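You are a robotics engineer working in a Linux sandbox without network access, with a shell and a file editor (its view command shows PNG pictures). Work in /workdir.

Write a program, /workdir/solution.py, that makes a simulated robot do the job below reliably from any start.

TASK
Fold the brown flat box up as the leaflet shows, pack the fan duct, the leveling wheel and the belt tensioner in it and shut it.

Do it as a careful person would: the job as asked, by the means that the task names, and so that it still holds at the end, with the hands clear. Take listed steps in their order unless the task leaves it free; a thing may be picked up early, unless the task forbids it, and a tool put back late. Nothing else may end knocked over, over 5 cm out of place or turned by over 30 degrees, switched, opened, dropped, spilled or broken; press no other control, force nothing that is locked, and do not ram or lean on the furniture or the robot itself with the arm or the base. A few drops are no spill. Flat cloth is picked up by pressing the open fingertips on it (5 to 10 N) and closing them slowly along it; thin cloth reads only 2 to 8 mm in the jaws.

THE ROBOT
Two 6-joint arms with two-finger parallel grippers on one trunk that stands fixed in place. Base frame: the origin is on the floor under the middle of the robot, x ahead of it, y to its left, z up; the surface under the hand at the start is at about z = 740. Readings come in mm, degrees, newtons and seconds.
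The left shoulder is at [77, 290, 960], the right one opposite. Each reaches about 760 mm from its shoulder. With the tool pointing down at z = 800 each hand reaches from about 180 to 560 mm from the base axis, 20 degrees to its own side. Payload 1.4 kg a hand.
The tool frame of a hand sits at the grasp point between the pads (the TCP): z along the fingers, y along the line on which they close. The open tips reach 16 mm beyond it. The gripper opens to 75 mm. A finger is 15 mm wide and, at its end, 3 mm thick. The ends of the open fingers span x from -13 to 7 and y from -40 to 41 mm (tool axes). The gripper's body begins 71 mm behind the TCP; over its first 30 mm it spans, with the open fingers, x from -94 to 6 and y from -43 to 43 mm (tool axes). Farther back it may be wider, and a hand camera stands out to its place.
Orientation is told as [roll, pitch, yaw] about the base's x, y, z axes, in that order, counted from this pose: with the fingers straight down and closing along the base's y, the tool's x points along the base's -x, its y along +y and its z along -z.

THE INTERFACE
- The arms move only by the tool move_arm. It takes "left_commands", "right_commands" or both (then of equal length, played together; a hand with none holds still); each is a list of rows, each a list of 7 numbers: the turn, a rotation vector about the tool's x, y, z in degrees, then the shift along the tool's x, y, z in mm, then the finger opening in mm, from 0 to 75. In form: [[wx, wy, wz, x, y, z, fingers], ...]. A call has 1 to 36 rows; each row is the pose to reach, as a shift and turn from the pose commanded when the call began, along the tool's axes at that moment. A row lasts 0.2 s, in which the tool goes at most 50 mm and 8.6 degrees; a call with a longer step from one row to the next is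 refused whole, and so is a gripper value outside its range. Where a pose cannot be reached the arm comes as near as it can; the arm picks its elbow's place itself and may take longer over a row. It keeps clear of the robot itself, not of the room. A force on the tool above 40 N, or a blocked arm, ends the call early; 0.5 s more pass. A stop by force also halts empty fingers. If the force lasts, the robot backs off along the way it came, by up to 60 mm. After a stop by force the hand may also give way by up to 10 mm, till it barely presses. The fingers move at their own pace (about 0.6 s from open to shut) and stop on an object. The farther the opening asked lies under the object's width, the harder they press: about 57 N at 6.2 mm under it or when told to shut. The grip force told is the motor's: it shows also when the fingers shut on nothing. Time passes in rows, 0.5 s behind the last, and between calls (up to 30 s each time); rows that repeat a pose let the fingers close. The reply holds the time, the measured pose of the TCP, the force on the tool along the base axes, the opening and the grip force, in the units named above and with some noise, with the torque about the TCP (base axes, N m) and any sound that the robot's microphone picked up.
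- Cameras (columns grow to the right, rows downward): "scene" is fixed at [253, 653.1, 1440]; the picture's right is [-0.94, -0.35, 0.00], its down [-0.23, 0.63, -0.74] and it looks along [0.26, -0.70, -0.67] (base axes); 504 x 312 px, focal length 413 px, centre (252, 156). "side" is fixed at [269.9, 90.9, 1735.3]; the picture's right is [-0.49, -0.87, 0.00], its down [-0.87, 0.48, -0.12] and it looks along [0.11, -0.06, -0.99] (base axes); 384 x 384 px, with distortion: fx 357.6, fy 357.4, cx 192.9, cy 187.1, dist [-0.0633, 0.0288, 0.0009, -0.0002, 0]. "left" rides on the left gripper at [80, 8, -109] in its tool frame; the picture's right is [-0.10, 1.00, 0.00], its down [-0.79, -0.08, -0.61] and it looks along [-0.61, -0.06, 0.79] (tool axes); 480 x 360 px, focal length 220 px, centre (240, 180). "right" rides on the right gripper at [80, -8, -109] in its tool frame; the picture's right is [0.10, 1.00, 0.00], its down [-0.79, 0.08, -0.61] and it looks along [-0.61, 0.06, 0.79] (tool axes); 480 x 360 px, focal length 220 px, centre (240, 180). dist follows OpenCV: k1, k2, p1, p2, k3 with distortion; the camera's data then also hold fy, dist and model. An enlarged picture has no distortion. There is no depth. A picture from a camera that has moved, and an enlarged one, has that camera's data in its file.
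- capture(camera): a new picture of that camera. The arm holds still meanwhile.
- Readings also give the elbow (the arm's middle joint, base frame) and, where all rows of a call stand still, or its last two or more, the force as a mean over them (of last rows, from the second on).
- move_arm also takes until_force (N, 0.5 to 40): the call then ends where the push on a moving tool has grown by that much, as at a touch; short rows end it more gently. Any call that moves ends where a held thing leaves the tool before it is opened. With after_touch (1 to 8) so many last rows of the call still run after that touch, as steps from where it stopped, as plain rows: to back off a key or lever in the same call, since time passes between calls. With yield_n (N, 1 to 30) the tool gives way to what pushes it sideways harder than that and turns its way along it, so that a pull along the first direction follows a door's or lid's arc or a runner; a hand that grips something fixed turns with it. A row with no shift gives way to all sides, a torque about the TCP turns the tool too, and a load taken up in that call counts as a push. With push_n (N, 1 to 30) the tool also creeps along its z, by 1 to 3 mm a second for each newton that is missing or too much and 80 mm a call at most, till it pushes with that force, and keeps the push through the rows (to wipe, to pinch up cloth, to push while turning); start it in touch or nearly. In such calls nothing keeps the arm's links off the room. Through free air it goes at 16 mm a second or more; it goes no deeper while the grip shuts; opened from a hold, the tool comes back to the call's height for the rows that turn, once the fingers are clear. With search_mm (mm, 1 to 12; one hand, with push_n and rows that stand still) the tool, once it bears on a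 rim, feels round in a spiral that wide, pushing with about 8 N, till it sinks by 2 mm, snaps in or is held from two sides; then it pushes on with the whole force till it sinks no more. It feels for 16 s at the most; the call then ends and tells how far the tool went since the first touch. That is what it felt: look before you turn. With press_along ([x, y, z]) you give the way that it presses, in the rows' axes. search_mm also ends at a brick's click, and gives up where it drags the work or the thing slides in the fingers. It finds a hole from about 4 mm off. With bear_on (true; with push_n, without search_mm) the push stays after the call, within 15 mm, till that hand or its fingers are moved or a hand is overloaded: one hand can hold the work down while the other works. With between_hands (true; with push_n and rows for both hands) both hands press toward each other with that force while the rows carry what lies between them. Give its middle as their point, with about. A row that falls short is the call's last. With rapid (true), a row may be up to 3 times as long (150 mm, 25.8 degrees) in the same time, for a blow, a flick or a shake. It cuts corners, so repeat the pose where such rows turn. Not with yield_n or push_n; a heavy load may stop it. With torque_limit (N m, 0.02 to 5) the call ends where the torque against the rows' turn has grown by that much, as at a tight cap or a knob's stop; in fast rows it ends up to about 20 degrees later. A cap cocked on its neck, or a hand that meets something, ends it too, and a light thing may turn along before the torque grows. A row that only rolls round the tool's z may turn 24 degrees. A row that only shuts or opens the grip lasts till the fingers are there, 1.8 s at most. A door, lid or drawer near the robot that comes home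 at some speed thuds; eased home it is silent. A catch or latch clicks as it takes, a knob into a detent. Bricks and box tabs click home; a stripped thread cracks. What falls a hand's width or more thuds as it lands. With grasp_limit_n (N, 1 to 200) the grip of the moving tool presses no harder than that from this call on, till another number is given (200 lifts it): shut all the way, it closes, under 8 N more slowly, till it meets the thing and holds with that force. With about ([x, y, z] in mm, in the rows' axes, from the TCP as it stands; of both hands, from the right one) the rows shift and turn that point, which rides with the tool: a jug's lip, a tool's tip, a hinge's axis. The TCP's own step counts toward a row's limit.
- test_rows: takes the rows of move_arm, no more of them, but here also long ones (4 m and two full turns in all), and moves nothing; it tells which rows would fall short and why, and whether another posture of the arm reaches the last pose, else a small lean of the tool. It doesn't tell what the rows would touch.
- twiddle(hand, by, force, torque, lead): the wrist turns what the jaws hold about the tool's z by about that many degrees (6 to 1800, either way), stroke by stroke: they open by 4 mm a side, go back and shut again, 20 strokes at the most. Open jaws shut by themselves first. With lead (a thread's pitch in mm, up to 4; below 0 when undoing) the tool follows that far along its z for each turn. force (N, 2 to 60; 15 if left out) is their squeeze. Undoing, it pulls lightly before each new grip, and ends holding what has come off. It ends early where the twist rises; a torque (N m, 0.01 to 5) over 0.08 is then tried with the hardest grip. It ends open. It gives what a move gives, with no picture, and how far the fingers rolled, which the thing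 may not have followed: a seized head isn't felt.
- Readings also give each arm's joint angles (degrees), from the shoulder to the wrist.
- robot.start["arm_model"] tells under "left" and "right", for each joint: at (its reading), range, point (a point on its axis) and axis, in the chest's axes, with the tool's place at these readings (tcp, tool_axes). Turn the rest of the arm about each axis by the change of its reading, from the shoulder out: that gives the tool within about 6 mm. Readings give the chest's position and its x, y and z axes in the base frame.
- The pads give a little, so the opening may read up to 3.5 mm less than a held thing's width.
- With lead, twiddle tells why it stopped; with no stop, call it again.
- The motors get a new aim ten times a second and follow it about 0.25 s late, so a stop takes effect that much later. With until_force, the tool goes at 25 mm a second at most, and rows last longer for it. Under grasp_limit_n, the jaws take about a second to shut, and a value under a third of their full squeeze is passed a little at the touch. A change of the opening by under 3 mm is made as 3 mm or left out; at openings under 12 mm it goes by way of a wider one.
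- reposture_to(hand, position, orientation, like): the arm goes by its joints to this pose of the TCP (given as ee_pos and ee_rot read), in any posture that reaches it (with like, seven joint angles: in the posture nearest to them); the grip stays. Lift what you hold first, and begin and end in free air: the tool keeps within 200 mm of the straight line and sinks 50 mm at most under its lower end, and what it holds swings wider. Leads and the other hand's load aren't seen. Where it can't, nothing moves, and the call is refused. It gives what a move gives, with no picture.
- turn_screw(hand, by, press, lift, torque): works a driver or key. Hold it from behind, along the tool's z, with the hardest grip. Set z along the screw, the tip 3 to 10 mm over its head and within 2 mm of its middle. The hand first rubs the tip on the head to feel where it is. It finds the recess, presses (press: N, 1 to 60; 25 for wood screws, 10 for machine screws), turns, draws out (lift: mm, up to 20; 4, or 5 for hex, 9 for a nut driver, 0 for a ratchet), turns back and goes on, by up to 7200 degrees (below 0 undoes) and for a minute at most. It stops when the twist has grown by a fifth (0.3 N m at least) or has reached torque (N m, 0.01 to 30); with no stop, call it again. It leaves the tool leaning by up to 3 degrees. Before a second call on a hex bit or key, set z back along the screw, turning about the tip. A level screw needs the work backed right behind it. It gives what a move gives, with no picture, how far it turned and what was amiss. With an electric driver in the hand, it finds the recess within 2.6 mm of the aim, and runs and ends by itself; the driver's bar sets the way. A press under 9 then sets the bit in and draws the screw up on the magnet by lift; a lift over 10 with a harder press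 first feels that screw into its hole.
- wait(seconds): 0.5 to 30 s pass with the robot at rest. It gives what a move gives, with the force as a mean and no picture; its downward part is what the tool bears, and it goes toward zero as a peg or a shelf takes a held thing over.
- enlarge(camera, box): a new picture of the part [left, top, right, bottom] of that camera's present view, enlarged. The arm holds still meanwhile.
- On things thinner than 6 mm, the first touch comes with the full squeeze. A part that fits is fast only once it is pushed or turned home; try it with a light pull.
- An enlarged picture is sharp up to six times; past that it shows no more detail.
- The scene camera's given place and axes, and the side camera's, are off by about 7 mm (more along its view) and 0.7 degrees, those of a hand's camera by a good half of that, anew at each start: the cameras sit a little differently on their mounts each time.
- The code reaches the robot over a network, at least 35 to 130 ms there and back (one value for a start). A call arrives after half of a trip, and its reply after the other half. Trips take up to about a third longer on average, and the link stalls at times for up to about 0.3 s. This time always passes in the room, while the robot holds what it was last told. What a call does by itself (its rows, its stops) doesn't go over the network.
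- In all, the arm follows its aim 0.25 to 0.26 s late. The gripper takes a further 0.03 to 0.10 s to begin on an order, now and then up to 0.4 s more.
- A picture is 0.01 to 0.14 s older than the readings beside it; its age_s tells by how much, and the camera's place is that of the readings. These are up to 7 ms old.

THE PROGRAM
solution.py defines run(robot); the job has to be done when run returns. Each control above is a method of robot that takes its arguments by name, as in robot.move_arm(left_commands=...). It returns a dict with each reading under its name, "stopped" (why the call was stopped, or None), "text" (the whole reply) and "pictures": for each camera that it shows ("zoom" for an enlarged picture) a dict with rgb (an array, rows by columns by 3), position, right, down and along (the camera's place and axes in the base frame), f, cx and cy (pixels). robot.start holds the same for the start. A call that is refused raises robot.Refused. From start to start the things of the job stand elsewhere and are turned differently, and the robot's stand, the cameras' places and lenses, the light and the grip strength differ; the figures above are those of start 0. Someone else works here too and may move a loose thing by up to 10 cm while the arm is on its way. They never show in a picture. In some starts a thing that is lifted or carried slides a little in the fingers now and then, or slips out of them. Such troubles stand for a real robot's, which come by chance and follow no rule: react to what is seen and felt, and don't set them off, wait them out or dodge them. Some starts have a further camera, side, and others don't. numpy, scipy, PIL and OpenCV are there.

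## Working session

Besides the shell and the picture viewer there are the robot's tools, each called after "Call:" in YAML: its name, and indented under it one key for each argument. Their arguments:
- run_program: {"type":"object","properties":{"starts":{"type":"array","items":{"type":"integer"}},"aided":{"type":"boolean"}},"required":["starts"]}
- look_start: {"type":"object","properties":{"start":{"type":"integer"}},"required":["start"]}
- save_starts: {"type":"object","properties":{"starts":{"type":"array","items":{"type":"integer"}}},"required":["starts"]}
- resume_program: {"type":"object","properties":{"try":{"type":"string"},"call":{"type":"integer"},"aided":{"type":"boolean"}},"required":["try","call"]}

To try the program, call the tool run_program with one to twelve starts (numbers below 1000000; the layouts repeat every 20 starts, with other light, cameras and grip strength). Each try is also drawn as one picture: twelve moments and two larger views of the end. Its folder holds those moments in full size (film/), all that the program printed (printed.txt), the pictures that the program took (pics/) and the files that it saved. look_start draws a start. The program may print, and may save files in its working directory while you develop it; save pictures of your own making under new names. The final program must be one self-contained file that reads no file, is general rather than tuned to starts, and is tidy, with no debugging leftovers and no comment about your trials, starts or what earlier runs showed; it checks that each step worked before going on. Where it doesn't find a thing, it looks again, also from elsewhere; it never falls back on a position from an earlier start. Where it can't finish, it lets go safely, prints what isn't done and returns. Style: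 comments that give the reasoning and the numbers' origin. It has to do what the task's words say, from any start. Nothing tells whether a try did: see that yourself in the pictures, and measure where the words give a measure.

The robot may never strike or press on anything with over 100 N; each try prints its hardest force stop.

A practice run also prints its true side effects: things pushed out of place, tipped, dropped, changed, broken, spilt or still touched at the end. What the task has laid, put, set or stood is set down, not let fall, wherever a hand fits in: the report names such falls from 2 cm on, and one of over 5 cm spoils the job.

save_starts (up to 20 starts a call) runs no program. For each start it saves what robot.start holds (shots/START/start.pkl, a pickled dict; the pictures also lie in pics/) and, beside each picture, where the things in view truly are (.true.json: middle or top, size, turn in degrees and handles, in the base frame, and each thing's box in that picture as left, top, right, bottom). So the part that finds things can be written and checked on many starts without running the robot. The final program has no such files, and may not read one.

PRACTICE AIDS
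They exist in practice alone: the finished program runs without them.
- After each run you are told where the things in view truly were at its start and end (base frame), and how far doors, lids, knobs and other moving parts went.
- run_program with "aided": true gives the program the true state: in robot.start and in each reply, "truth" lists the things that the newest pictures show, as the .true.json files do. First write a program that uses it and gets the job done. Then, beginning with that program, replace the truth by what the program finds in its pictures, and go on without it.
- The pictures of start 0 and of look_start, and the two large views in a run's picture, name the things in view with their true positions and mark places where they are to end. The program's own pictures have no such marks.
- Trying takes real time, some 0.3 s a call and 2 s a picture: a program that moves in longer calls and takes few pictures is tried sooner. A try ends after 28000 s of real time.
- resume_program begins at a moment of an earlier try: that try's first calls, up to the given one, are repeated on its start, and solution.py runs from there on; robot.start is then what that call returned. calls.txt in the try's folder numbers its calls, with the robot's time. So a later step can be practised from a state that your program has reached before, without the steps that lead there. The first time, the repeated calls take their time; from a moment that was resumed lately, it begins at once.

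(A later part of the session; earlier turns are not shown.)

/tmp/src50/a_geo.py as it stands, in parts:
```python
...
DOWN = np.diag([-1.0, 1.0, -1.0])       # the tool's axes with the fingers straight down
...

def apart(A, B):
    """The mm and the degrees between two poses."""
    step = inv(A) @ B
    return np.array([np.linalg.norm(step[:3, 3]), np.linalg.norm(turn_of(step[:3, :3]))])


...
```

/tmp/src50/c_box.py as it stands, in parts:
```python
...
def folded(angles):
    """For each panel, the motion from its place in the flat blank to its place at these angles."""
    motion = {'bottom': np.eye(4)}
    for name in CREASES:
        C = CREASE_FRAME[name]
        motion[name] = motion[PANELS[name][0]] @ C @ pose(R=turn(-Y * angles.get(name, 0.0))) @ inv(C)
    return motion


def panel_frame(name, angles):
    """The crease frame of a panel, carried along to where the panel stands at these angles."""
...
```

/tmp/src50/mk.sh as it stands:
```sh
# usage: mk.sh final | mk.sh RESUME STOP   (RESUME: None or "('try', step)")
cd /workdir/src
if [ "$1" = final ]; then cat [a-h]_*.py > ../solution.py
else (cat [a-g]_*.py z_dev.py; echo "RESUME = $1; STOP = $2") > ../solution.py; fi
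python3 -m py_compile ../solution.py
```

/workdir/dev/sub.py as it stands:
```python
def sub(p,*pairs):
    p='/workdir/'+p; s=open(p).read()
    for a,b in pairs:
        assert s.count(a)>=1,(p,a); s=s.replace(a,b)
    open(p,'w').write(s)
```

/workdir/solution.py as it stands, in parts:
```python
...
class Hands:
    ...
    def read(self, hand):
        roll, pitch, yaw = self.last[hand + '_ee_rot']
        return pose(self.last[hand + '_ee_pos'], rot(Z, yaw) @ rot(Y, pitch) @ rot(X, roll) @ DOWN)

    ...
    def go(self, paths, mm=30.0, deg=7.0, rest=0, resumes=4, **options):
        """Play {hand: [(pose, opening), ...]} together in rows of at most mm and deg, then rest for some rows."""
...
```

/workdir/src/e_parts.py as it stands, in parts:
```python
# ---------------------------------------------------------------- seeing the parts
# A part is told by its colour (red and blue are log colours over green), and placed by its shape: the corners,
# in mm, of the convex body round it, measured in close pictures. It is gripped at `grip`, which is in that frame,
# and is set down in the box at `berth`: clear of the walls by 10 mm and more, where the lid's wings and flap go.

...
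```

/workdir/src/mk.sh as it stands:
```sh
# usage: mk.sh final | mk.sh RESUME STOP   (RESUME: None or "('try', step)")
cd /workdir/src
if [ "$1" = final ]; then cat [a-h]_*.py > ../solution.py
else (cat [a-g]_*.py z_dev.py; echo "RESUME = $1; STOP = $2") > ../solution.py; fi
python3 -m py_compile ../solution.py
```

```bash
cd /workdir; sed -n 1,300p src/g_job.py
```

```text
# ---------------------------------------------------------------- the job
# Creases spring back: a fold keeps a third of its angle if that is small, and 0.6 of it if it is large and held
# for some seconds. So each is bent far beyond its mark. A crease yields at about 1.7 N mm for each mm of its
# length; that gives the moments below.

HOLD = 24.0     # N with which one hand keeps the blank from sliding while the other pushes on an edge
LOCKED = {'front wall': 89, 'wall top': 85, 'inner wall': 94,
          'left side': 89, 'right side': 89, 'left front ear': 90, 'right front ear': 90}


class Job(Worker):
    """The steps of the leaflet. Coordinates are in the box frame."""
    seatings = 0
    foothold = -59.5        # the fingers guide the flap in if they stand on the front wall between x = -64 and -55.5

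    def outcomes(self, name, angles, *also):
        """Note the angles that a crease may be left at, and the creases that may change a little with it."""
        self.cases = [{name: a, **{other: self.angles()[other] for other in also}} for a in angles]

    # ---- sides

    def by_edge(self, hand):
        """The rows that lift a flat side by pressing on its edge: approach, way in, arc and way out."""
        s = SIDE[hand]

        def finger(y, z, force=NO_FORCE):
            return self.aim(hand, [0, s * y, z], leaning(s * Y, 12), np.multiply(force, [1, s, 1]), 50, s)

        def way_in():
            return (self.landing(lambda z, n=0: finger(138, z, -n * Z), 4, -1),
                    [finger(124, -1, [0, -4, -4]), finger(120, -1, [0, -12, -4])])

        def arc(a, share=1.0):
            (c, n), lift, press = cos_sin(a), 1 + min(0.12 * a, 2), 12 * share
            return finger(-86 + 206 * c, 1 + 206 * n, [0, -press * c - lift * n, -press * n + lift * c])
        return finger, way_in, arc

    def from_under(self, hand):
        """Like by_edge, for a side that is bent up: the shut fingers bear on its outer face, near its crease."""
        s, name, R = SIDE[hand], hand + ' side', leaning(SIDE[hand] * Y, 42)

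        def finger(y, z):
            return self.aim(hand, [0, s * y, z], R)

        def way_in():
            return [finger(138, z) for z in (30, 30, 26, 22, 18, 14, 10, SCOOP)], [arc(0)]

        def arc(a, share=1.0):
            bent, hinge = self.angles()[name], inv(folded({OTHER[hand] + ' side': a})[OTHER[hand] + ' side'])
            tip = apply(panel_frame(name, {name: bent + 4}), [np.interp(bent, [45, 70], [22, 12]), 0, -4])
            force = share * np.array([0, -s * np.interp(bent, [20, 50, 75], [3, 5, 10]), min(a / 6, 2.5)])
            return self.aim(hand, apply(hinge, [*tip[:2], max(tip[2], SCOOP)]), R, hinge[:3, :3] @ force)
        return finger, way_in, arc

    def start_side(self, other):
        """Give a side crease a first bend, so that a finger gets under its edge.

        No finger gets under flat card. So this side is held down, and the other hand lifts the opposite one:
        the whole blank hinges up on the held side's crease.
        """
        hand, name = OTHER[other], other + ' side'
        holder = self.holder(other, [0, SIDE[other] * 96], SIDE[other] * Y, 25, 0)
        finger, way_in, arc = (self.from_under if self.started(hand) else self.by_edge)(hand)
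        self.approach(**{other: lambda: holder(70), hand: lambda: finger(140, 70)})
        self.outcomes(name, (19, 0), hand + ' side', other + ' lid wing')
        down, inward = way_in()
        self.go({other: self.landing(holder, HOLD), hand: down})
        self.go({other: [holder(CARD, HOLD), holder(CARD, HOLD, 4 * SIDE[hand] * Y)], hand: inward}, mm=12)
        self.go({hand: [arc(a) for a in np.linspace(0, 54, 10)]}, mm=12)
        self.wait(3)
        self.go({hand: [arc(a) for a in (40, 30, 20)] + [arc(12, 0.25), finger(140, 55)]}, mm=25)
        self.go({other: [holder(8), holder(70)], hand: [finger(140, 70)]})
        self.look(slack=12)

    def started(self, which):
        """At 13 degrees a side's edge is 10 mm over the table."""
        return self.angles()[which + ' side'] > 13

    def side_up(self, hand):
        """Slip the shut fingers under a side, and push it up and far over while the bottom is held."""
        s, other, name = SIDE[hand], OTHER[hand], hand + ' side'
        holder = self.holder(other, [0, -s * 15], -s * Y, 25, 0)

        def finger(y, z):
            return self.aim(hand, [0, s * y, z], leaning(s * Y, 33))

        def arc(a):
            R = leaning(s * Y, np.interp(a, [45, 80, 105, 140], [33, 14, 12, 30]))
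            moment = np.clip((a - first) / 14, 0, 1) * np.interp(a, [35, 60, 75, 90], [150, 210, 210, 175])
            return bearing(name, {name: a}, name, 43.5, np.interp(a, [100, 135], [27, 31]), R, moment)
        if not self.started(hand):
            return self.start_side(hand)
        self.approach(**{other: lambda: holder(70), hand: lambda: finger(140, 70)})
        first = self.angles()[name]
        self.outcomes(name, (80, 55, 25, 5), hand + ' front ear', hand + ' back ear')
        self.go({other: self.landing(holder, HOLD) + [holder(CARD, HOLD, 3 * s * Y)],
                 hand: [finger(138, z) for z in (30, 30, 26, 22, 18, 14, 10, SCOOP)] + [finger(y, SCOOP) for y in (132, 123, 114)]})
        trim = self.steer(hand, [[arc(a) for a in (min(first + 8, 35), 40, 55, 65, 75)]], 0.8 * Z, mm=10)
        self.steer(hand, [[arc(a) for a in leg] for leg in ((90, 105, 118), (133, 148), (156,))],
                   0.4 * Y + 0.8 * Z, trim, mm=10)
        self.wait(3.5)
        self.go({hand: [finger(70, 30), finger(90, 40), finger(115, 45), finger(115, 70)],
                 other: [holder(CARD, HOLD)]}, mm=25)
        self.go({other: [holder(8), holder(70)]})
        self.look(slack=5)

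    # ---- ears

    def ear_in(self, which, end):
        """Sweep an ear round with the side of the shut fingers: the left hand at the back, the right at the front."""
        name, hand = f'{which} {end} ear', 'left' if end == 'back' else 'right'
        if end == 'back':
            holder = self.holder('right', [-48, 15], -X, 32, -90)
        else:
            holder = self.holder('left', [25, 25], X, 25, -90)
        fingers = np.array([[x, y * (2.3 + 0.17 * d), -d] for d in np.linspace(0, 26, 5)
                            for x in (7, -5 - 1.1 * d) for y in (1, -1)])       # the corners of their last 26 mm

        def arc(a, off=0.0):
            angles = {**self.angles(), name: a}
            inward = panel_frame(name, angles)[:3, 2]
            # The fingers lean off the ear and bear on it low down, lest they tip the soft side over with it.
            # At the left front ear they lean less at first, for the stand is near.
            lean = np.interp(a, [0, 70], [6 if name == 'left front ear' else 14, 14])
            toward = (X * (10 if end == 'back' else -22) - lean * inward) * [1, 1, 0]
            R = leaning(toward, np.linalg.norm(toward), 0 if end == 'back' else SIDE[which] * np.clip(a, 0, 75))
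            point, force = bending(name, angles, name, 34, CARD / 2 + off, 0 if off else 55 * np.clip(a / 30, 0, 1))
            corners = fingers @ R.T
            foremost = np.average(corners, axis=0, weights=np.exp(corners @ inward / 2))
            return point - [*foremost[:2], 10], R, force

        def above(a, off):
            tip, R, _ = arc(a, off)
            return self.aim(hand, [*tip[:2], 75], R)
        first = np.clip(self.angles()[name] - 10, 0, 40)
        # A front ear is to rest at about 72 degrees: then it presses on the front wall, clear of the inner wall.
        peak = (148 if end == 'back' else 134) + 10 * (first > 30)
        self.approach(**{OTHER[hand]: lambda: holder(70), hand: lambda: above(first, 23)})
        self.outcomes(name, (0.55 * peak, 45, 5), which + ' side')
        self.go({OTHER[hand]: self.landing(holder, 14), hand: [above(first, 23), self.aim(hand, *arc(first, 13))]})
        legs = np.linspace(first, 60, 4), (80, 95, peak - 28), (peak - 14, peak)
        self.steer(hand, [[arc(a) for a in leg] for leg in legs], 0.6, mm=14)
        self.wait(3)
        away = [self.aim(hand, *arc(peak - 12, 10)), above(peak - 12, 10)]
        if end == 'back':       # from there the hand's own fingers would hide the ear
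            away.append(self.aim(hand, [135, SIDE[which] * 45, 90], leaning(X, 10)))
        self.go({hand: away, OTHER[hand]: [holder(CARD, 14), holder(8), holder(70)]}, mm=25)
        self.look(slack=3)

    # ---- front

    def front_bend(self):
        """The angle of the double crease between the front wall and the inner wall."""
        return self.angles()['wall top'] + self.angles()['inner wall']

    def front_edge(self):
        return apply(panel_frame('inner wall', self.angles()), [42, 0, -CARD / 2])

    def start_front(self):
        """Press on the inner wall's edge and lift it by friction, so that a finger gets under it afterwards."""
        holder = self.holder('left', [25, 25], X, 25, -90)

        def edge(x, z, push=0.0, lift=0.0):
            return np.array([x, 0, z]), leaning(-X, 3, -90), [push, 0, lift], 50, -1

        def finger(*values):
            return self.aim('right', *edge(*values))
        self.approach(left=lambda: holder(70), right=lambda: finger(-170, 70))
        self.cases = [{'front wall': a / 8, 'wall top': a, 'inner wall': a / 4} for a in (20, 0, 45)]
        self.go({'left': self.landing(holder, HOLD), 'right': self.landing(lambda z, n=0: finger(-169, z, 0, -n), 4, -1)})
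        self.go({'left': [holder(CARD, HOLD), holder(CARD, HOLD, -5 * X)],
                 'right': [finger(-158, -1, 4, -4), finger(-154, -1, 14, -4)]}, mm=12)
        # The edge's own way round the double crease. Pressed with 15 N, that yields when the edge is 38 mm high;
        # any higher, the fingertip slips off. It gives way all at once, so the press grows by small steps.
        trim = self.steer('right', [[edge(x, z, 14, -1) for x, z in ((-155, 3), (-155, 9), (-152, 17), (-148, 25))]],
                          0.6, mm=6)
        for x, z in [(-143, 32), (-138, 36)] + [(-130, 38)] * 6:
            if self.tip('right', -1)[0] < -128:
                trim = self.steer('right', [[edge(x, z, 13, -1)]], 0.4, trim, mm=4)
        self.wait(2.5)
        self.go({'right': [finger(-145, 52), finger(-170, 58), finger(-170, 70)],
                 'left': [holder(CARD, HOLD), holder(8), holder(70)]}, mm=25)
        self.look(slack=5)

    def front_up(self):
        """Pinch the inner wall by its faces, and pull the front wall up by it."""
        holder = self.holder('left', [0, 25], X, 25, -90)

        def outer(x, z, push=0.0):
            return self.aim('right', [x, 0, z], leaning(-X, 33, -90), [push, 0, push / 2], 40, -1)

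        def pinching(a, slope, moment=0.0, gap=0.0, r=20, thrust=0.0):
            """The front wall at the angle a, and the fingers along the inner wall, which has this slope."""
            angles = {'front wall': a, 'wall top': slope - a}
            force = bending('front wall', angles, 'wall top', 0, 0, moment)[1]
            force -= thrust * panel_frame('front wall', angles)[:3, 0]
            tip = apply(panel_frame('inner wall', angles), [r, 0, 0])
            return self.aim('right', tip, leaning(-X, 90 - slope, -90), force, gap)
        if self.front_edge()[2] < 10.5:
            return self.start_front()
        self.approach(left=lambda: holder(70), right=lambda: outer(self.front_edge()[0] - 15, 70))
        x, _, z = self.front_edge()
        z, first = max(z - 15, SCOOP), self.angles()['front wall']
        self.cases = [{**{name: self.angles()[name] for name in LOCKED}, 'front wall': a, 'wall top': b, 'inner wall': 4}
                      for a, b in ((46, 24), (25, 30), (3, 40), (3, 20))]
        self.go({'left': self.landing(holder, HOLD) + [holder(CARD, HOLD, -3 * X)],
                 'right': [outer(x - 15, z + up) for up in (23, 23, 19, 15, 11, 7, 3, 0)]
                 + [outer(x - 15 + ahead, z) for ahead in (8, 16, 24)] + [outer(x + 14, z + 2, 2)]})
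        first = max(first, 8)       # the front wall gives elastically
        self.go({'right': [pinching(first, 57, 60, 14), pinching(first, 57, 60)]}, mm=6, rest=3)
        if self.front_bend() < 20:
            # It is still too stiff to be rolled later. The thrust along the front wall makes the lower crease
            # of the two give way, as it must for the inner wall to clear the ears.
            self.go({'right': [pinching(15, slope, -60, thrust=12) for slope in (57, 92)]}, mm=6, deg=4)
            self.wait(2)
        # The inner wall stays 8 degrees ahead of the front wall, so the double crease keeps its bend for later.
        arm, steepest = self.hands.arm['right'], 93
        while steepest > 75 and arm.solve(pinching(steepest - 8, steepest)[0], self.hands.joints('right'))[1] > 2:
            steepest -= 3
        arc = ((20, 78, 130), (40, 90, 220), (60, 93, 300), (steepest - 8, 93, 380))
        self.go({'right': [pinching(a, min(slope, steepest), moment) for a, slope, moment in arc if a > first]},
                mm=8, deg=4)
        self.wait(4)
        rest = 0.6 * (steepest - 8)
        self.go({'right': [pinching(rest + 15, steepest - 3), pinching(rest, rest + 28),
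                           pinching(rest, rest + 28, gap=36), pinching(rest, rest + 28, gap=36, r=65)],
                 'left': [holder(CARD, HOLD)] * 3 + [holder(8)]}, mm=12)
        self.go({'left': [holder(70)], 'right': [outer(-150, 100)]})
        self.look(slack=5)

    def front_raised(self):
        return self.angles()['front wall'] > 30 and self.front_bend() > 14

    def front_over(self):
        """Push the front wall upright, roll the inner wall over the ears, and pinch the two together."""
        holder = self.holder('left', [25, 25], X, 25, -90)

        def finger(x, z, lean, gap=0.0, press=0.0, y=0.0):
            return self.aim('right', [x, y, z], leaning(-X, lean, -90), -press * Z, gap, 1)

        def rising(a):
            load = np.clip((a - first) / 14, 0, 1)
            angles = {'front wall': a, 'wall top': max(bent - 18, 0) + 8 * load, 'inner wall': 8 * load}
            R = leaning(-X, np.interp(a, [30, 70], [33, 20]), -90)
            return *bearing('front wall', angles, 'inner wall', 42, reach, R, 230 * load), 20 + 38 * load, 1

        def rolling(wall, a, gap, lean):
            """The inner finger rolls the inner wall by a degrees, while the outer one stays behind the front wall."""
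            P = panel_frame('inner wall', {'front wall': wall, 'wall top': a / 2, 'inner wall': a / 2})
            force = np.maximum(P[:3, 2] * np.interp(a, [45, 100], [4.5, 8]), [0, -8, -8])
            return apply(P, [28, 0, -2.5]) - [1.5, 0, 1.5], leaning(-X, lean, -90), force, gap, 1
        self.approach(left=lambda: holder(70), right=lambda: finger(-150, 80, 33))
        first, bent = self.angles()['front wall'], self.front_bend()
        # The more the double crease is bent, the nearer to it the push must be for the front wall to rise.
        reach = np.interp(bent, [30, 60], [26, 8])
        self.cases = [LOCKED] + [{**{name: self.angles()[name] for name in LOCKED}, 'front wall': a, 'wall top': b,
                                  'inner wall': b / 2} for a, b in ((60, 60), (52, 30))]
        hold = self.landing(holder, HOLD) + [holder(CARD, HOLD, -3 * X)]
        if bent > 75:       # it has sprung open again: the outer finger sets the front wall up
            self.go({'left': hold, 'right': [finger(-71, 95, 30, 40), finger(-71, 53, 30, 40)]}, mm=20)
            trim, legs = NO_FORCE, [[rolling(88, 80, 40, 30)]]
        else:
            self.go({'left': hold, 'right': [self.aim('right', *rising(first - 15))]})
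            legs = np.linspace(first, 86, 5)[1:].reshape(2, 2)
            trim = self.steer('right', [[rising(a) for a in leg] for leg in legs], 0.8, mm=10)
            trim = np.clip(trim, -6, 6)     # any more is the finger's sliding on the card, not the arm's error
            legs = [[rolling(85, max(a, bent), 58, 20) for a in leg] for leg in ((36, 50), (65, 80))]
        trim = self.steer('right', legs, 0.7, trim, mm=8, deg=3, rest=1)
        # The inner wall drags the ears along and may land on them; they slip back when the front wall is rocked.
        for wall in (84, 76, 72):
            legs = [rolling(wall, 186 - wall, 58, 15)], [rolling(88, 110, 45, 12), rolling(90, 120, 36, 8)]
            y = self.steer('right', legs, 0.8, trim, mm=8, deg=3, rest=1)[1]
            for row in (finger(-37, 23, 4, 31, 8, y), finger(-37, 13, 2, 31, 2, y)):
                self.go({'right': [row]}, mm=6, deg=3, rest=2)
            rolled = self.tip('right')[2] < 28
            if rolled:
                break
        # As the pinch eases, the fingers slide down the walls and wipe the tabs into their slots.
        for top in (14, 22, 22):
            if not rolled or self.hands.clicks >= 2:
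                break
            self.go({'right': [finger(-56, top, 2, 16, 0, y)]}, mm=6, deg=3, rest=1, grasp_limit_n=200)
            self.go({'right': [finger(-64, top, 2, 0, 0, y)]}, rest=2)
            rolled = self.hands.gap('right') > 6        # both walls and the ears between them read 8 to 12
            for squeeze, z, press in ((25, top, 4), (12, top - 4, 8), (8, 5, 10), (8, 3, 12))[:4 * rolled]:
                self.go({'right': [finger(-64, z, 2, 0, press, y)]}, mm=6, rest=3, grasp_limit_n=squeeze)
        z, gap = (8, 20) if rolled else (self.tip('right')[2] + 5, 60)
        self.go({'right': [finger(-53, z, 2, gap, 0, y)]}, rest=2, grasp_limit_n=200)
        self.go({'right': [finger(-48, z + 7, 2, gap + 10), finger(-48, 85 if rolled else 105, 2, gap + 10)],
                 'left': [holder(CARD, HOLD), holder(8), holder(70)]}, mm=20)
        self.look(slack=5)

    def seat_tabs(self):
        """Press on the wall's top over both tabs till they click home."""
        def fingers(z, press=0.0):
            return self.aim('left', [-63, 0, z], leaning(X, 0, 180), -press * Z, 75)
        self.park('right')
        self.approach(left=lambda: fingers(100))
```

```bash
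cd /workdir; sed -n 300,570p src/g_job.py; cat src/h_run.py src/z_dev.py
```

```text
        self.approach(left=lambda: fingers(100))
        self.cases = [LOCKED, {'front wall': 60, 'wall top': 60, 'inner wall': 30}]
        self.go({'left': self.landing(fingers, 8, 46)}, rest=2)
        for press in (16, 26):
            self.go({'left': [fingers(46, press - 4), fingers(46, press)]}, rest=2)
        self.go({'left': [fingers(52), fingers(110)]})
        self.look(['left'], slack=3)

    def lock_front(self):
        if not self.front_raised():
            self.front_up()
        if self.front_raised() and self.angles()['front wall'] < 82:
            self.hands.clicks = self.seatings = 0
            self.front_over()
        if self.angles()['front wall'] >= 82:
            self.seat_tabs()
            self.seatings += 1

    def front_locked(self):
        """The wall stands, and both tabs have clicked; or, unheard, it has stayed up through three seatings."""
        return self.angles()['front wall'] >= 82 and self.seatings >= (1 if self.hands.clicks >= 2 else 3)

    # ---- back wall and lid

    def back_wall_up(self, place):
        """Tip the box up by its front wall, over the back crease: the lid stays on the table and bends up on it."""
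        grip = tip_at([-63.2, 0, 22], leaning(Y, 15, -90))
        self.clear_away()
        self.take(grip)
        self.slide([self.cleared(place, BOX_ROOM)], BOX_ROOM)
        self.outcomes('back wall', (36, 15), 'lid')

        def tipped(a):
            hinge = pose([0, 0, -3 * min(a / 20, 1)]) @ inv(folded({'back wall': a})['back wall'])
            return self.at('left', hinge @ grip, 0)
        level = self.eyes.tool('left')
        try:
            self.go({'left': [tipped(a) for a in np.linspace(0, 84, 10)]}, mm=25, rest=1)
            self.wait(4)
        finally:        # whatever happens, the box is set down before it is let go
            reached = apart(level, self.eyes.tool('left'))[1]
            self.go({'left': [tipped(a) for a in np.linspace(reached, 0, 9)[1:]]}, mm=25, rest=1)
        self.release(slack=8)

    def pinch(self, hand, name, tip, toward, flip):
        """Rows for a hand that holds a panel by its faces, with its tips at a point of the blank, from a side."""
        side = unit([*toward, 0])
        grip = tip_at([*tip, CARD / 2], frame(-side, flip * np.cross(Z, side)))

        def row(angles={}, back=0.0, gap=0.0):
            return self.at(hand, folded({**self.angles(), **angles})[name] @ backed(grip, back), gap)
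        return row

    def twist(self, hand, pinch, peak, rest, seconds):
        """Bend a pinched panel to the peak angles, hold it, ease it back to about where it will rest, and let go."""
        def ramp(a, b, count):
            return [pinch({name: a[name] + s * (b[name] - a[name]) for name in b}) for s in np.linspace(0, 1, count)[1:]]
        self.go({hand: ramp(self.angles(), peak, 11)}, rest=1)
        self.wait(seconds)
        self.go({hand: ramp(peak, rest, 5) + [pinch(rest, gap=28)] * 2 + [pinch(rest, 60, 28)]}, mm=25)

    def wing_in(self, which, place):
        """The left hand turns the box so that the right one can roll a wing over, from the lid's free end."""
        s, name = SIDE[which], which + ' lid wing'
        pinch = self.pinch('right', name, (198, s * 102), (0.966, s * 0.26), -s)
        if self.held is None:
            self.clear_away()
        self.carry(self.cleared(place, BOX_ROOM), BOX_ROOM)
        self.go({'left': [self.at('left', self.held, 0, -6 * Z)]}, rest=1)        # so the box lies flat
        self.approach(right=lambda: pinch(back=55, gap=45))
        self.outcomes(name, (90, 55, 10), 'back wall', 'lid', 'lid flap')
        self.go({'right': [pinch(gap=45), pinch()]}, mm=25, rest=2)
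        self.twist('right', pinch, {name: 165, 'back wall': 41}, {name: 92, 'back wall': 39}, 5)
        self.look(['right'], slack=6)

    def flap_in(self):
        """Fold the flap to about 62 degrees. Short of square, it presses on the front wall and holds the lid shut."""
        holder = self.holder('right', [-15, 10], [-1, 0.3, 0], 28, -90)
        pinch = self.pinch('left', 'lid flap', (248, 0), (1, 0), 1)
        self.approach(left=lambda: pinch(back=55, gap=45))
        self.approach(right=lambda: holder(70))
        self.outcomes('lid flap', (62, 30, 0), 'back wall', 'lid')
        self.go({'right': self.landing(holder, 16)})
        self.go({'left': [pinch(gap=45), pinch()]}, mm=25, rest=2)
        self.twist('left', pinch, {'back wall': 16, 'lid': 0, 'lid flap': 116},
                   {'back wall': 33, 'lid': 0, 'lid flap': 62}, 3)
        self.go({'right': [holder(8), holder(70)]})
        self.look(slack=4)

    # ---- packing

    def packed(self, name):
        """Whether a part lies on the bottom, out of the way of the wings and the flap."""
        low, high = np.percentile(apply(inv(self.eyes.box()) @ self.places[name], PARTS[name].shape), (0, 100), axis=0)
        return low[0] > -50 and high[0] < 68 and low[1] > -74 and high[1] < 74

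    def grasp(self, name):
        """The fingertips' place, the yaw and the lean with which the right hand takes a part across its width.

        The hand leans alike at the berth, so the part stays level. 15 degrees keep it off the lid, and at 38 its
        camera nears the table. Between them it leans just enough to reach with the elbow bent by 40 degrees.
        """
        part, place, arm = PARTS[name], self.places[name], self.hands.arm['right']
        tip = apply(place, [*part.grip, 5])
        heading = np.degrees(np.arctan2(*(tip - arm.shoulder)[1::-1]))
        yaw = heading if name == 'leveling wheel' else heading + (yaw_of(place) - heading + 90) % 180 - 90
        ends = pose(tip, rot(Z, yaw)), self.eyes.box() @ pose([*part.berth[:2], 35], rot(Z, part.berth[2]))
        for lean in range(15, 39):
            if all(arm.posture(self.eyes.reading_for('right', T @ tip_at(NO_FORCE, leaning(-X, lean))))[2] > 40 for T in ends):
                break
        return tip, yaw, lean

    def hover(self, name):
        """Bring the right hand before a part, till it shows whole and where it was last seen."""
        for _ in range(5):
            tip, yaw, lean = self.grasp(name)
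            self.travel(right=self.at('right', backed(tip_at(tip, rot(Z, yaw) @ leaning(-X, lean)), 70), 75, box=np.eye(4)))
            last, found = self.places[name], part_in(self.eyes, self.eyes.snap('right')[0], name)
            if not found:
                self.find_part(name)
                continue
            self.places[name], whole = found
            turned = 0 if name == 'leveling wheel' else abs((yaw_of(inv(last) @ found[0]) + 90) % 180 - 90)
            if whole and apart(last, found[0])[0] < 15 and turned < 10:
                return
        raise Snag(f'the {name} does not show clearly')

    def pack(self, name):
        """Take a part and set it down in its berth."""
        def source(up, gap, back=0.0):
            return self.at('right', backed(tip_at(tip + up * Z, rot(Z, yaw) @ leaning(-X, lean)), back), gap, box=np.eye(4))

        def target(up, gap, shift=NO_FORCE):
            spot = offset + shift + [*part.berth[:2], CARD + 5 + up]
            return self.aim('right', spot, rot(Z, part.berth[2]) @ leaning(-X, lean), gap=gap)
        part = PARTS[name]
        self.park('left')
        self.hover(name)
        if self.packed(name):
            return
        tip, yaw, lean = self.grasp(name)
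        offset = rot(Z, yaw_of(self.places[name]) - yaw + part.berth[2]) @ [*part.grip, 0]
        # A part travels low, and rises over the 46 mm wall only 130 mm before its berth.
        way = apply(inv(self.eyes.box()), tip) * [1, 1, 0] - [*part.berth[:2], 0]
        far = np.linalg.norm(way) > 170
        self.go({'right': [source(0, 75, back) for back in (30, 20, 13, 8, 4, 0)]}, mm=20, rest=1)
        self.go({'right': [source(0, 0)]}, rest=3, grasp_limit_n=30)
        self.go({'right': [source(28 if far else 56, 0)]}, mm=15)
        try:
            if self.hands.gap('right') > 12:
                self.go({'right': [target(56, 0, 130 * unit(way) if far else way), target(56, 0)]}, mm=25, rest=1)
            if self.hands.gap('right') < 12:
                raise Snag(f'the {name} is not in the fingers')
            self.look()
            self.go({'right': [target(up, 0) for up in (56, 18, 12, 8, 5, 2, 0)]}, mm=12, rest=1)
        except Snag:
            if self.hands.gap('right') > 12:        # set it down where it is
                T = self.hands.read('right')
                self.go({'right': [(pose([*T[:2, 3], TABLE + TIP + 6], T[:3, :3]), 0)]}, mm=10, until_force=8)
            raise
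        gap = self.hands.gap('right') + 12
        self.go({'right': [target(0, gap)] * 2 + [target(30, gap), target(85, 75)]}, mm=20, grasp_limit_n=200)
        self.look(slack=6)
        self.find_part(name)

    # ---- shutting

    def lid_shut(self):
        angles = self.angles()
        return angles['back wall'] > 78 and angles['back wall'] + angles['lid'] > 172

    def shut(self):
        """The left hand brings the lid down, and the right fingers, standing on the front wall, guide its flap in."""
        def heel(x, z, lean, press=0.0):
            """The right fingertips, by the corner on which they stand."""
            R = leaning(-X, lean, 180)
            return self.aim('right', [x, 0, z] + 5 * R[:, 0], R, -press * Z, 55)

        def corner(wall, lid, back=0.0, up=0.0, push=0.0):
            """The left fingers behind the lid's free end. They keep 50 mm aside, clear of the right hand's camera."""
            end = apply(panel_frame('lid', {'back wall': wall, 'lid': lid}), [123, -50, 0])
            return self.aim('left', end + [7 + back, 0, up - 22], leaning(X, 8, -90), -push * X)

        def face(wall, lid, push, lean=52, off=2):
            """The left fingertips on the lid's outer face, 100 mm from its crease."""
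            P = panel_frame('lid', {'back wall': wall, 'lid': lid})
            R = leaning([*cos_sin(-30), 0], lean, np.interp(lean, [15, 42], [-90, -130]))
            return self.aim('left', apply(P, [100, -50, -off]), R, push * P[:3, 2])
        self.park('left')
        x = self.foothold - 4
        self.approach(right=lambda: heel(x, 85, 36))
        for attempt in range(3):
            self.go({'right': self.landing(lambda z, n=0: heel(x, z, 36, n), 16, 46)[2 * bool(attempt):]}, rest=1)
            self.look(['right'], slack=2)
            miss = self.foothold - self.tip('right')[0]
            if abs(miss) < 2.2 or attempt == 2:
                break
            x += np.clip(0.8 * miss, -6, 6)
        wall, lid = self.angles()['back wall'], self.angles()['lid']
        if wall + lid < 100:
            self.approach(left=lambda: corner(wall, lid, 18, 60))
            way = [corner(wall + (75 - wall) * s, lid + max(12 - lid, 0) * s, push=2) for s in np.linspace(0.2, 1, 5)]
            way = [corner(wall, lid, 18), corner(wall, lid), *way, face(85, max(lid, 20), 2, 15), face(90, max(lid, 30), 2, 27)]
        else:       # it has been down before
            self.approach(left=lambda: face(wall, lid, 0, 42, 50))
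            way = [face(wall, lid, 0, 42)]
        self.cases = [{'back wall': a, 'lid': b, 'lid flap': c}
                      for a, b, c in ((88, 94, 86), (82, 72, 65), (80, 52, 62), (62, 35, 62), (48, 15, 62))]
        self.go({'left': way + [face(90, max(lid, 45), 2, 42), face(90, 64, 2)]}, mm=16)
        # The flap's edge now lies on the right fingers. As they stand up, they push it over the inside of the box.
        self.go({'right': [heel(x, 46, lean, 16) for lean in (31, 24, 17, 8, 0)]}, deg=3, rest=1)
        for push in (7, 11, 16, 20):
            self.go({'left': [face(90, 74, push - 3), face(90, 80, push)]}, mm=4, rest=2)
            # The left tip is 95 mm high while the edge sticks on the fingers, and 76 mm if it stands on the wall.
            height = self.tip('left')[2]
            if height < 69:
                break
            self.go({'right': [heel(x, 46, lean, 16) for lean in (6, -3, 0)]}, deg=3)
        if height < 69:
            self.go({'left': [face(90, 82, 4)]}, mm=6)
        else:
            self.foothold += 2 * (height < 85)
            self.go({'left': [face(90, 64, 0), face(85, 45, 0, 42, 25)]}, mm=8)
        self.go({'right': [heel(x, 46, 8, 8), heel(x, 47, 12), heel(x - 10, 53, 18), heel(x - 45, 85, 30)]}, mm=10)
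        if height < 69:
            for lid, push in ((88, 7), (92, 12)):
                self.go({'left': [face(90, lid, push)]}, mm=3, rest=2)
            self.wait(3)
            self.go({'left': [face(90, 92, 6)] + [face(90, lid, 0) for lid in (86, 76, 60)]}, mm=5)
        self.go({'left': [(pose([0, 0, 70]) @ self.hands.command['left'][0], 0)]})
        # Only a view from the side tells how far down the lid has stayed.
        self.park('right')
        self.travel(left=self.aim('left', [0, 110, 140], leaning(Y, 0, -90), gap=75))
        self.wait(3)
        self.look(slack=4)

    # ---- all of it

    def steps(self):
        """Each step as (what, check, action, and where the box must lie for it)."""
        def over(name, angle):
            return lambda: self.angles()[name] > angle
        # The stand overhangs the table up to x = 168, and the blank's front edge must rise clear of it.
        flat = (352, 120, 0), FLAT_ROOM
        turned, last = ((368, 160, 84), FRONT_ROOM), ((370, 135, 108), BOX_ROOM)
        for h in HANDS[::-1]:
            yield f'start the {h} side', partial(self.started, h), partial(self.start_side, h), *flat
        for h in HANDS[::-1]:
            yield f'fold the {h} side up', over(h + ' side', 68), partial(self.side_up, h), *flat
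        for end, least in (('back', 68), ('front', 61)):
            for h in HANDS[::-1]:
                yield f'fold the {h} {end} ear in', over(f'{h} {end} ear', least), partial(self.ear_in, h, end), *turned
        yield 'start the front wall', lambda: self.front_edge()[2] > 10.5, self.start_front, *turned
        yield 'raise the front wall', self.front_raised, self.front_up, *turned
        yield 'lock the front wall', self.front_locked, self.lock_front, (356, 152, 84), WALL_ROOM
        self.eyes.lock(LOCKED)
        yield 'fold the back wall up', over('back wall', 27), partial(self.back_wall_up, (355, 140, 90))
        for h, place in zip(HANDS, ((420, 260, 242), (455, 250, 266))):
            yield f'fold the {h} wing in', over(h + ' lid wing', 82), partial(self.wing_in, h, place)
        yield 'fold the flap in', over('lid flap', 46), self.flap_in, *last
        for name in PARTS:
            yield f'pack the {name}', partial(self.packed, name), partial(self.pack, name), *last
        yield 'shut the lid', self.lid_shut, self.shut, *last


def run(robot):
    job = Job(robot)
    try:
        job.survey()
        for step in job.steps():
            job.achieve(*step)
        print('The box is folded, packed and shut.')
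    except (Trouble, Snag, robot.Refused) as trouble:
        print(f'Not done: {trouble}. The steps after it are left undone.')
        job.let_go()
    for hand in HANDS:
        with suppress(Snag, robot.Refused):
            job.park(hand)


# ================================================================ DEV ONLY
import pickle, sys, time, traceback
np.set_printoptions(precision=1, suppress=True, linewidth=250)
SHORT={'left side':'LS','right side':'RS','front wall':'FW','wall top':'WT','inner wall':'IW','back wall':'BW','lid':'LID','lid flap':'LF','left front ear':'LFE','right front ear':'RFE','left back ear':'LBE','right back ear':'RBE','left lid wing':'LW','right lid wing':'RW'}
DEV=open('dev.txt','w',buffering=1)
def dev(*a): DEV.write(' '.join(str(x) for x in a)+'\n')
_print=print
def print(*a):
    dev('PRINT',*a); _print(*a)
def slim(r): return {a:b for a,b in r.items() if a not in ('pictures','truth','text','arm_model')}
def i3(v): return '(%s)'%' '.join('%.0f'%x for x in v)
def caller():
    f=sys._getframe(2); out=[]
    while f:
        n=f.f_code.co_name
        if n=='achieve' or n=='run': break
        if n not in ('go','wait','snap','call','<listcomp>','<lambda>','dev_look','dev_part'): out.append('%s:%d'%(n,f.f_lineno))
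        f=f.f_back
    return '<'.join(out[:1]+out[1:][-1:])
class Spy:
    def __init__(s, robot, start):
        s.r, s.start, s.Refused = robot, start, robot.Refused
        s.n, s.log, s.angles, s.box, s.things, s.job, s.shown, s.tilt, s.looks = 0, [], {}, None, {}, None, {}, 0, []
        s.note(robot.start); s.last = robot.start; s.caps={}
    def note(s, r):
        s.fresh = []
        for t in r.get('truth') or []:
            s.things[t['name']] = t
            if 'now' in t and t['name'][15:] in SHORT: s.angles[t['name'][15:]] = t['now']; s.fresh.append(t['name'][15:])
            if t['name'] == 'brown flat box': s.box = on_table(*t['centre'][:2], t['yaw'] + 90); s.tilt = t['tilt']
    def changes(s):
        o=''
        if s.box is not None:
            b=np.r_[s.box[:2,3],yaw_of(s.box),s.tilt]
            if np.abs(b-s.shown.get('box',0)).max()>0.9: o+=' box%s'%i3(b); s.shown['box']=b
        for k in s.fresh:
            if abs(s.angles[k]-s.shown.get(k,0))>1.9: o+=' %s %.0f'%(SHORT[k],s.angles[k]); s.shown[k]=s.angles[k]
        for k in PARTS:
            if k in s.things:
                t=s.things[k]; b=np.r_[t['centre'],t['yaw']+90,t['tilt']]
                if np.abs(b-s.shown.get(k,0)).max()>1.5: o+=' %s%s'%(k.split()[1],i3(b)); s.shown[k]=b
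        return o
    def __getattr__(s, k):
        f = getattr(s.r, k)
        def call(**kw):
            who=caller(); r = f(**kw); s.n += 1; s.note(r); o=''
            if 'left_ee_pos' in r: s.last = r
            if k=='capture': s.caps[kw['camera']]=(s.n,{a:b for a,b in r['pictures'][kw['camera']].items() if a!='rgb'})
            else:
                j=s.job; keep=j.hands.last; j.hands.last=r
                for h in HANDS:
                    if h+'_commands' in kw or (k=='wait' and j.tip(h)[2]<140):
                        o+=' %s%s g%.0f F%s'%(h[0].upper(),i3(j.tip(h)),r[h+'_finger_gap'],i3(j.eyes.box()[:3,:3].T@r[h+'_force']))
                j.hands.last=keep
                for key in r:
                    if key=='heard' or 'out of reach' in key or (key=='stopped' and r[key]): o+=' !!%s: %s'%(key,str(r[key])[:150])
            c=s.changes()
            s.log.append(dict(n=s.n, call=k, kw=kw, who=who, last=slim(s.last), angles=dict(s.angles), box=s.box, state=s.job.eyes.state.copy()))
            if k!='capture' or c: dev('%3d %3.0f'%(s.n,s.last['time_s']),who,o,'|'+c if c else '')
            return r
        return call
_look,_best,_part=Eyes.look,Eyes.best_fit,part_in
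def dev_best(E,*a):
    f=_best(E,*a); E.fits.append(f); return f
def dev_look(E,hands,cases=({},),slack=1.0,stray=(132,48)):
    s=E.robot; E.fits=[]; t=time.process_time()
    rec=dict(hands=list(hands),cases=cases,slack=slack,stray=stray,state=E.state.copy(),spread=E.spread.copy(),locked=set(E.locked),mount=dict(E.mount),last=slim(E.hands.last))
    ok=_look(E,hands,cases,slack,stray)
    rec.update(caps={h:s.caps[h] for h in hands},angles=dict(s.angles),fresh=list(s.fresh),box=s.box,n=s.n,ok=ok,after=E.state.copy(),things={k:s.things.get(k) for k in PARTS}); s.looks.append(rec)
    o=' '.join('[sc %.0f n %.0f sh %.2f su %.0f]'%f[:4] for f in (E.fits[:1]+[max(E.fits[1:],key=lambda f:f.score)] if len(E.fits)>1 else E.fits))
    o+=' at%s'%i3(E.state[:3])
    if s.box is not None:
        d=inv(s.box)@E.box(); o+=' err%s'%i3(np.r_[d[:2,3],yaw_of(d)])
    for k,a in E.angles().items():
        if k in s.angles and abs(a-s.angles[k])>5 and k in s.fresh or k in cases[0]: o+=' %s %.0f/%.0f'%(SHORT[k],a,s.angles.get(k,np.nan))
    dev('%3d     LOOK'%s.n,''.join(h[0] for h in hands),'' if ok else 'FAILED',o,'%.1fs'%(time.process_time()-t))
    return ok
def dev_part(E,p,name):
    r=_part(E,p,name); s=E.robot; t=s.things.get(name)
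    if r:
        o=i3(np.r_[r[0][:3,3],yaw_of(r[0])])
        if t: o+=' true%s'%i3(np.r_[t['centre'],t['yaw']+90])
        if s.box is not None: o+=' inbox%s'%i3((inv(E.box())@r[0])[:3,3])
    dev('%3d     PART'%s.n,p.hand[0],name,o+' whole %d'%r[1] if r else None)
    return r
Eyes.look,Eyes.best_fit,part_in=dev_look,dev_best,dev_part
def run(robot):
    ck=pickle.load(open('/workdir/runs/%s/ck_%s.pkl'%RESUME,'rb')) if RESUME else None
    start=ck['start'] if ck else robot.start
    if not ck: pickle.dump({k:v for k,v in start.items() if k!='text'},open('start.pkl','wb'))
    spy=Spy(robot,start); j=spy.job=Job(spy); H,E=j.hands,j.eyes
    def save(k):
        pickle.dump(dict(start={a:b for a,b in start.items() if a not in('text','truth')},spy={a:getattr(spy,a) for a in ('n','angles','box','things','shown','tilt')},x0=x0,
            H=dict(last=slim(H.last),command=H.command,clicks=H.clicks),latest={h:H.arm[h].latest for h in HANDS},
            E={a:getattr(E,a) for a in ('state','spread','locked','mount')},
            j={a:b for a,b in vars(j).items() if a not in ('hands','eyes','go','wait','angles')}),open('ck_%d.pkl'%k,'wb'))
    try:
        if ck:
            vars(spy).update(ck['spy']); x0=E.state[0]=ck['x0']
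        else:
            j.survey(); x0=E.state[0]; dev('mount',{h:(inv(E.given_mount[h])@E.mount[h])[:3,3] for h in HANDS},'tray',len(j.tray))
        for k,step in enumerate(j.steps()):
            if ck and k<RESUME[1]: continue
            if ck and k==RESUME[1]:
                vars(H).update(ck['H']); vars(E).update(ck['E']); vars(j).update(ck['j'])
                for h in HANDS: H.arm[h].latest=ck['latest'][h]
            save(k); dev('== %d %s (call %d)'%(k,step[0],spy.n))
            j.achieve(*step)
            if k==STOP: break
        else:
            print('The box is folded, packed and shut.')
    except (Trouble, Snag, robot.Refused) as trouble:
        print(f'Not done: {trouble}.')
        j.let_go()
    except Exception:
        print(traceback.format_exc())
    try:
        for hand in HANDS:
            with suppress(Snag, robot.Refused):
                j.park(hand)
        spy.wait(seconds=2)
    finally:
        dev('END',{SHORT[k]:round(v) for k,v in spy.angles.items()})
        pickle.dump(dict(log=spy.log,looks=spy.looks),open('log.pkl','wb'))
```

```bash
cd /workdir; cat dev/sub.py; python3 - <<'E'
exec(open('dev/sub.py').read())
sub('src/a_geo.py',("@ DOWN\n\n\n\ndef apart","@ DOWN\n\n\ndef apart"))
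sub('src/c_box.py',("CREASE_FRAME[name]\n\n\n\n\ndef bending","CREASE_FRAME[name]\n\n\ndef bending"))
sub('src/e_parts.py',("""# A part is told by its colour (red and blue are log colours over green), and placed by its shape: the corners,
# in mm, of the convex body round it, measured in close pictures. It is gripped at `grip`, which is in that frame,
# and is set down in the box at `berth`: clear of the walls by 10 mm and more, where the lid's wings and flap go.""",
"""# A part is told by its colour (lowest and highest hue, least saturation; the table counts as white), and placed
# by its shape: the corners, in mm, of the convex body round it, measured in close pictures. It is gripped at
# `grip` in that frame, and set down at `berth` (x, y, yaw in the box): 10 mm and more clear of the walls, along
# which the lid's wings and flap go."""))
E
sh src/mk.sh final; awk 'length>120{print FILENAME":"FNR": "length}' src/[a-h]_*.py; grep -n "^$" -c solution.py; python3 -m pyflakes solution.py 2>&1 | head; python3 -m pycodestyle --max-line-length=120 solution.py 2>&1 | head -30; nproc
```

```text
def sub(p,*pairs):
    p='/workdir/'+p; s=open(p).read()
    for a,b in pairs:
        assert s.count(a)>=1,(p,a); s=s.replace(a,b)
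    open(p,'w').write(s)
src/d_eyes.py:96: 127
src/d_eyes.py:280: 121
src/d_eyes.py:292: 123
src/d_eyes.py:300: 124
src/d_eyes.py:327: 121
src/f_worker.py:173: 125
src/f_worker.py:181: 125
src/g_job.py:99: 132
src/g_job.py:172: 122
src/g_job.py:206: 121
src/g_job.py:356: 121
src/g_job.py:408: 127
src/g_job.py:416: 124
src/g_job.py:430: 124
src/g_job.py:502: 128
274
python3.13: No module named pyflakes
python3.13: No module named pycodestyle
2
```

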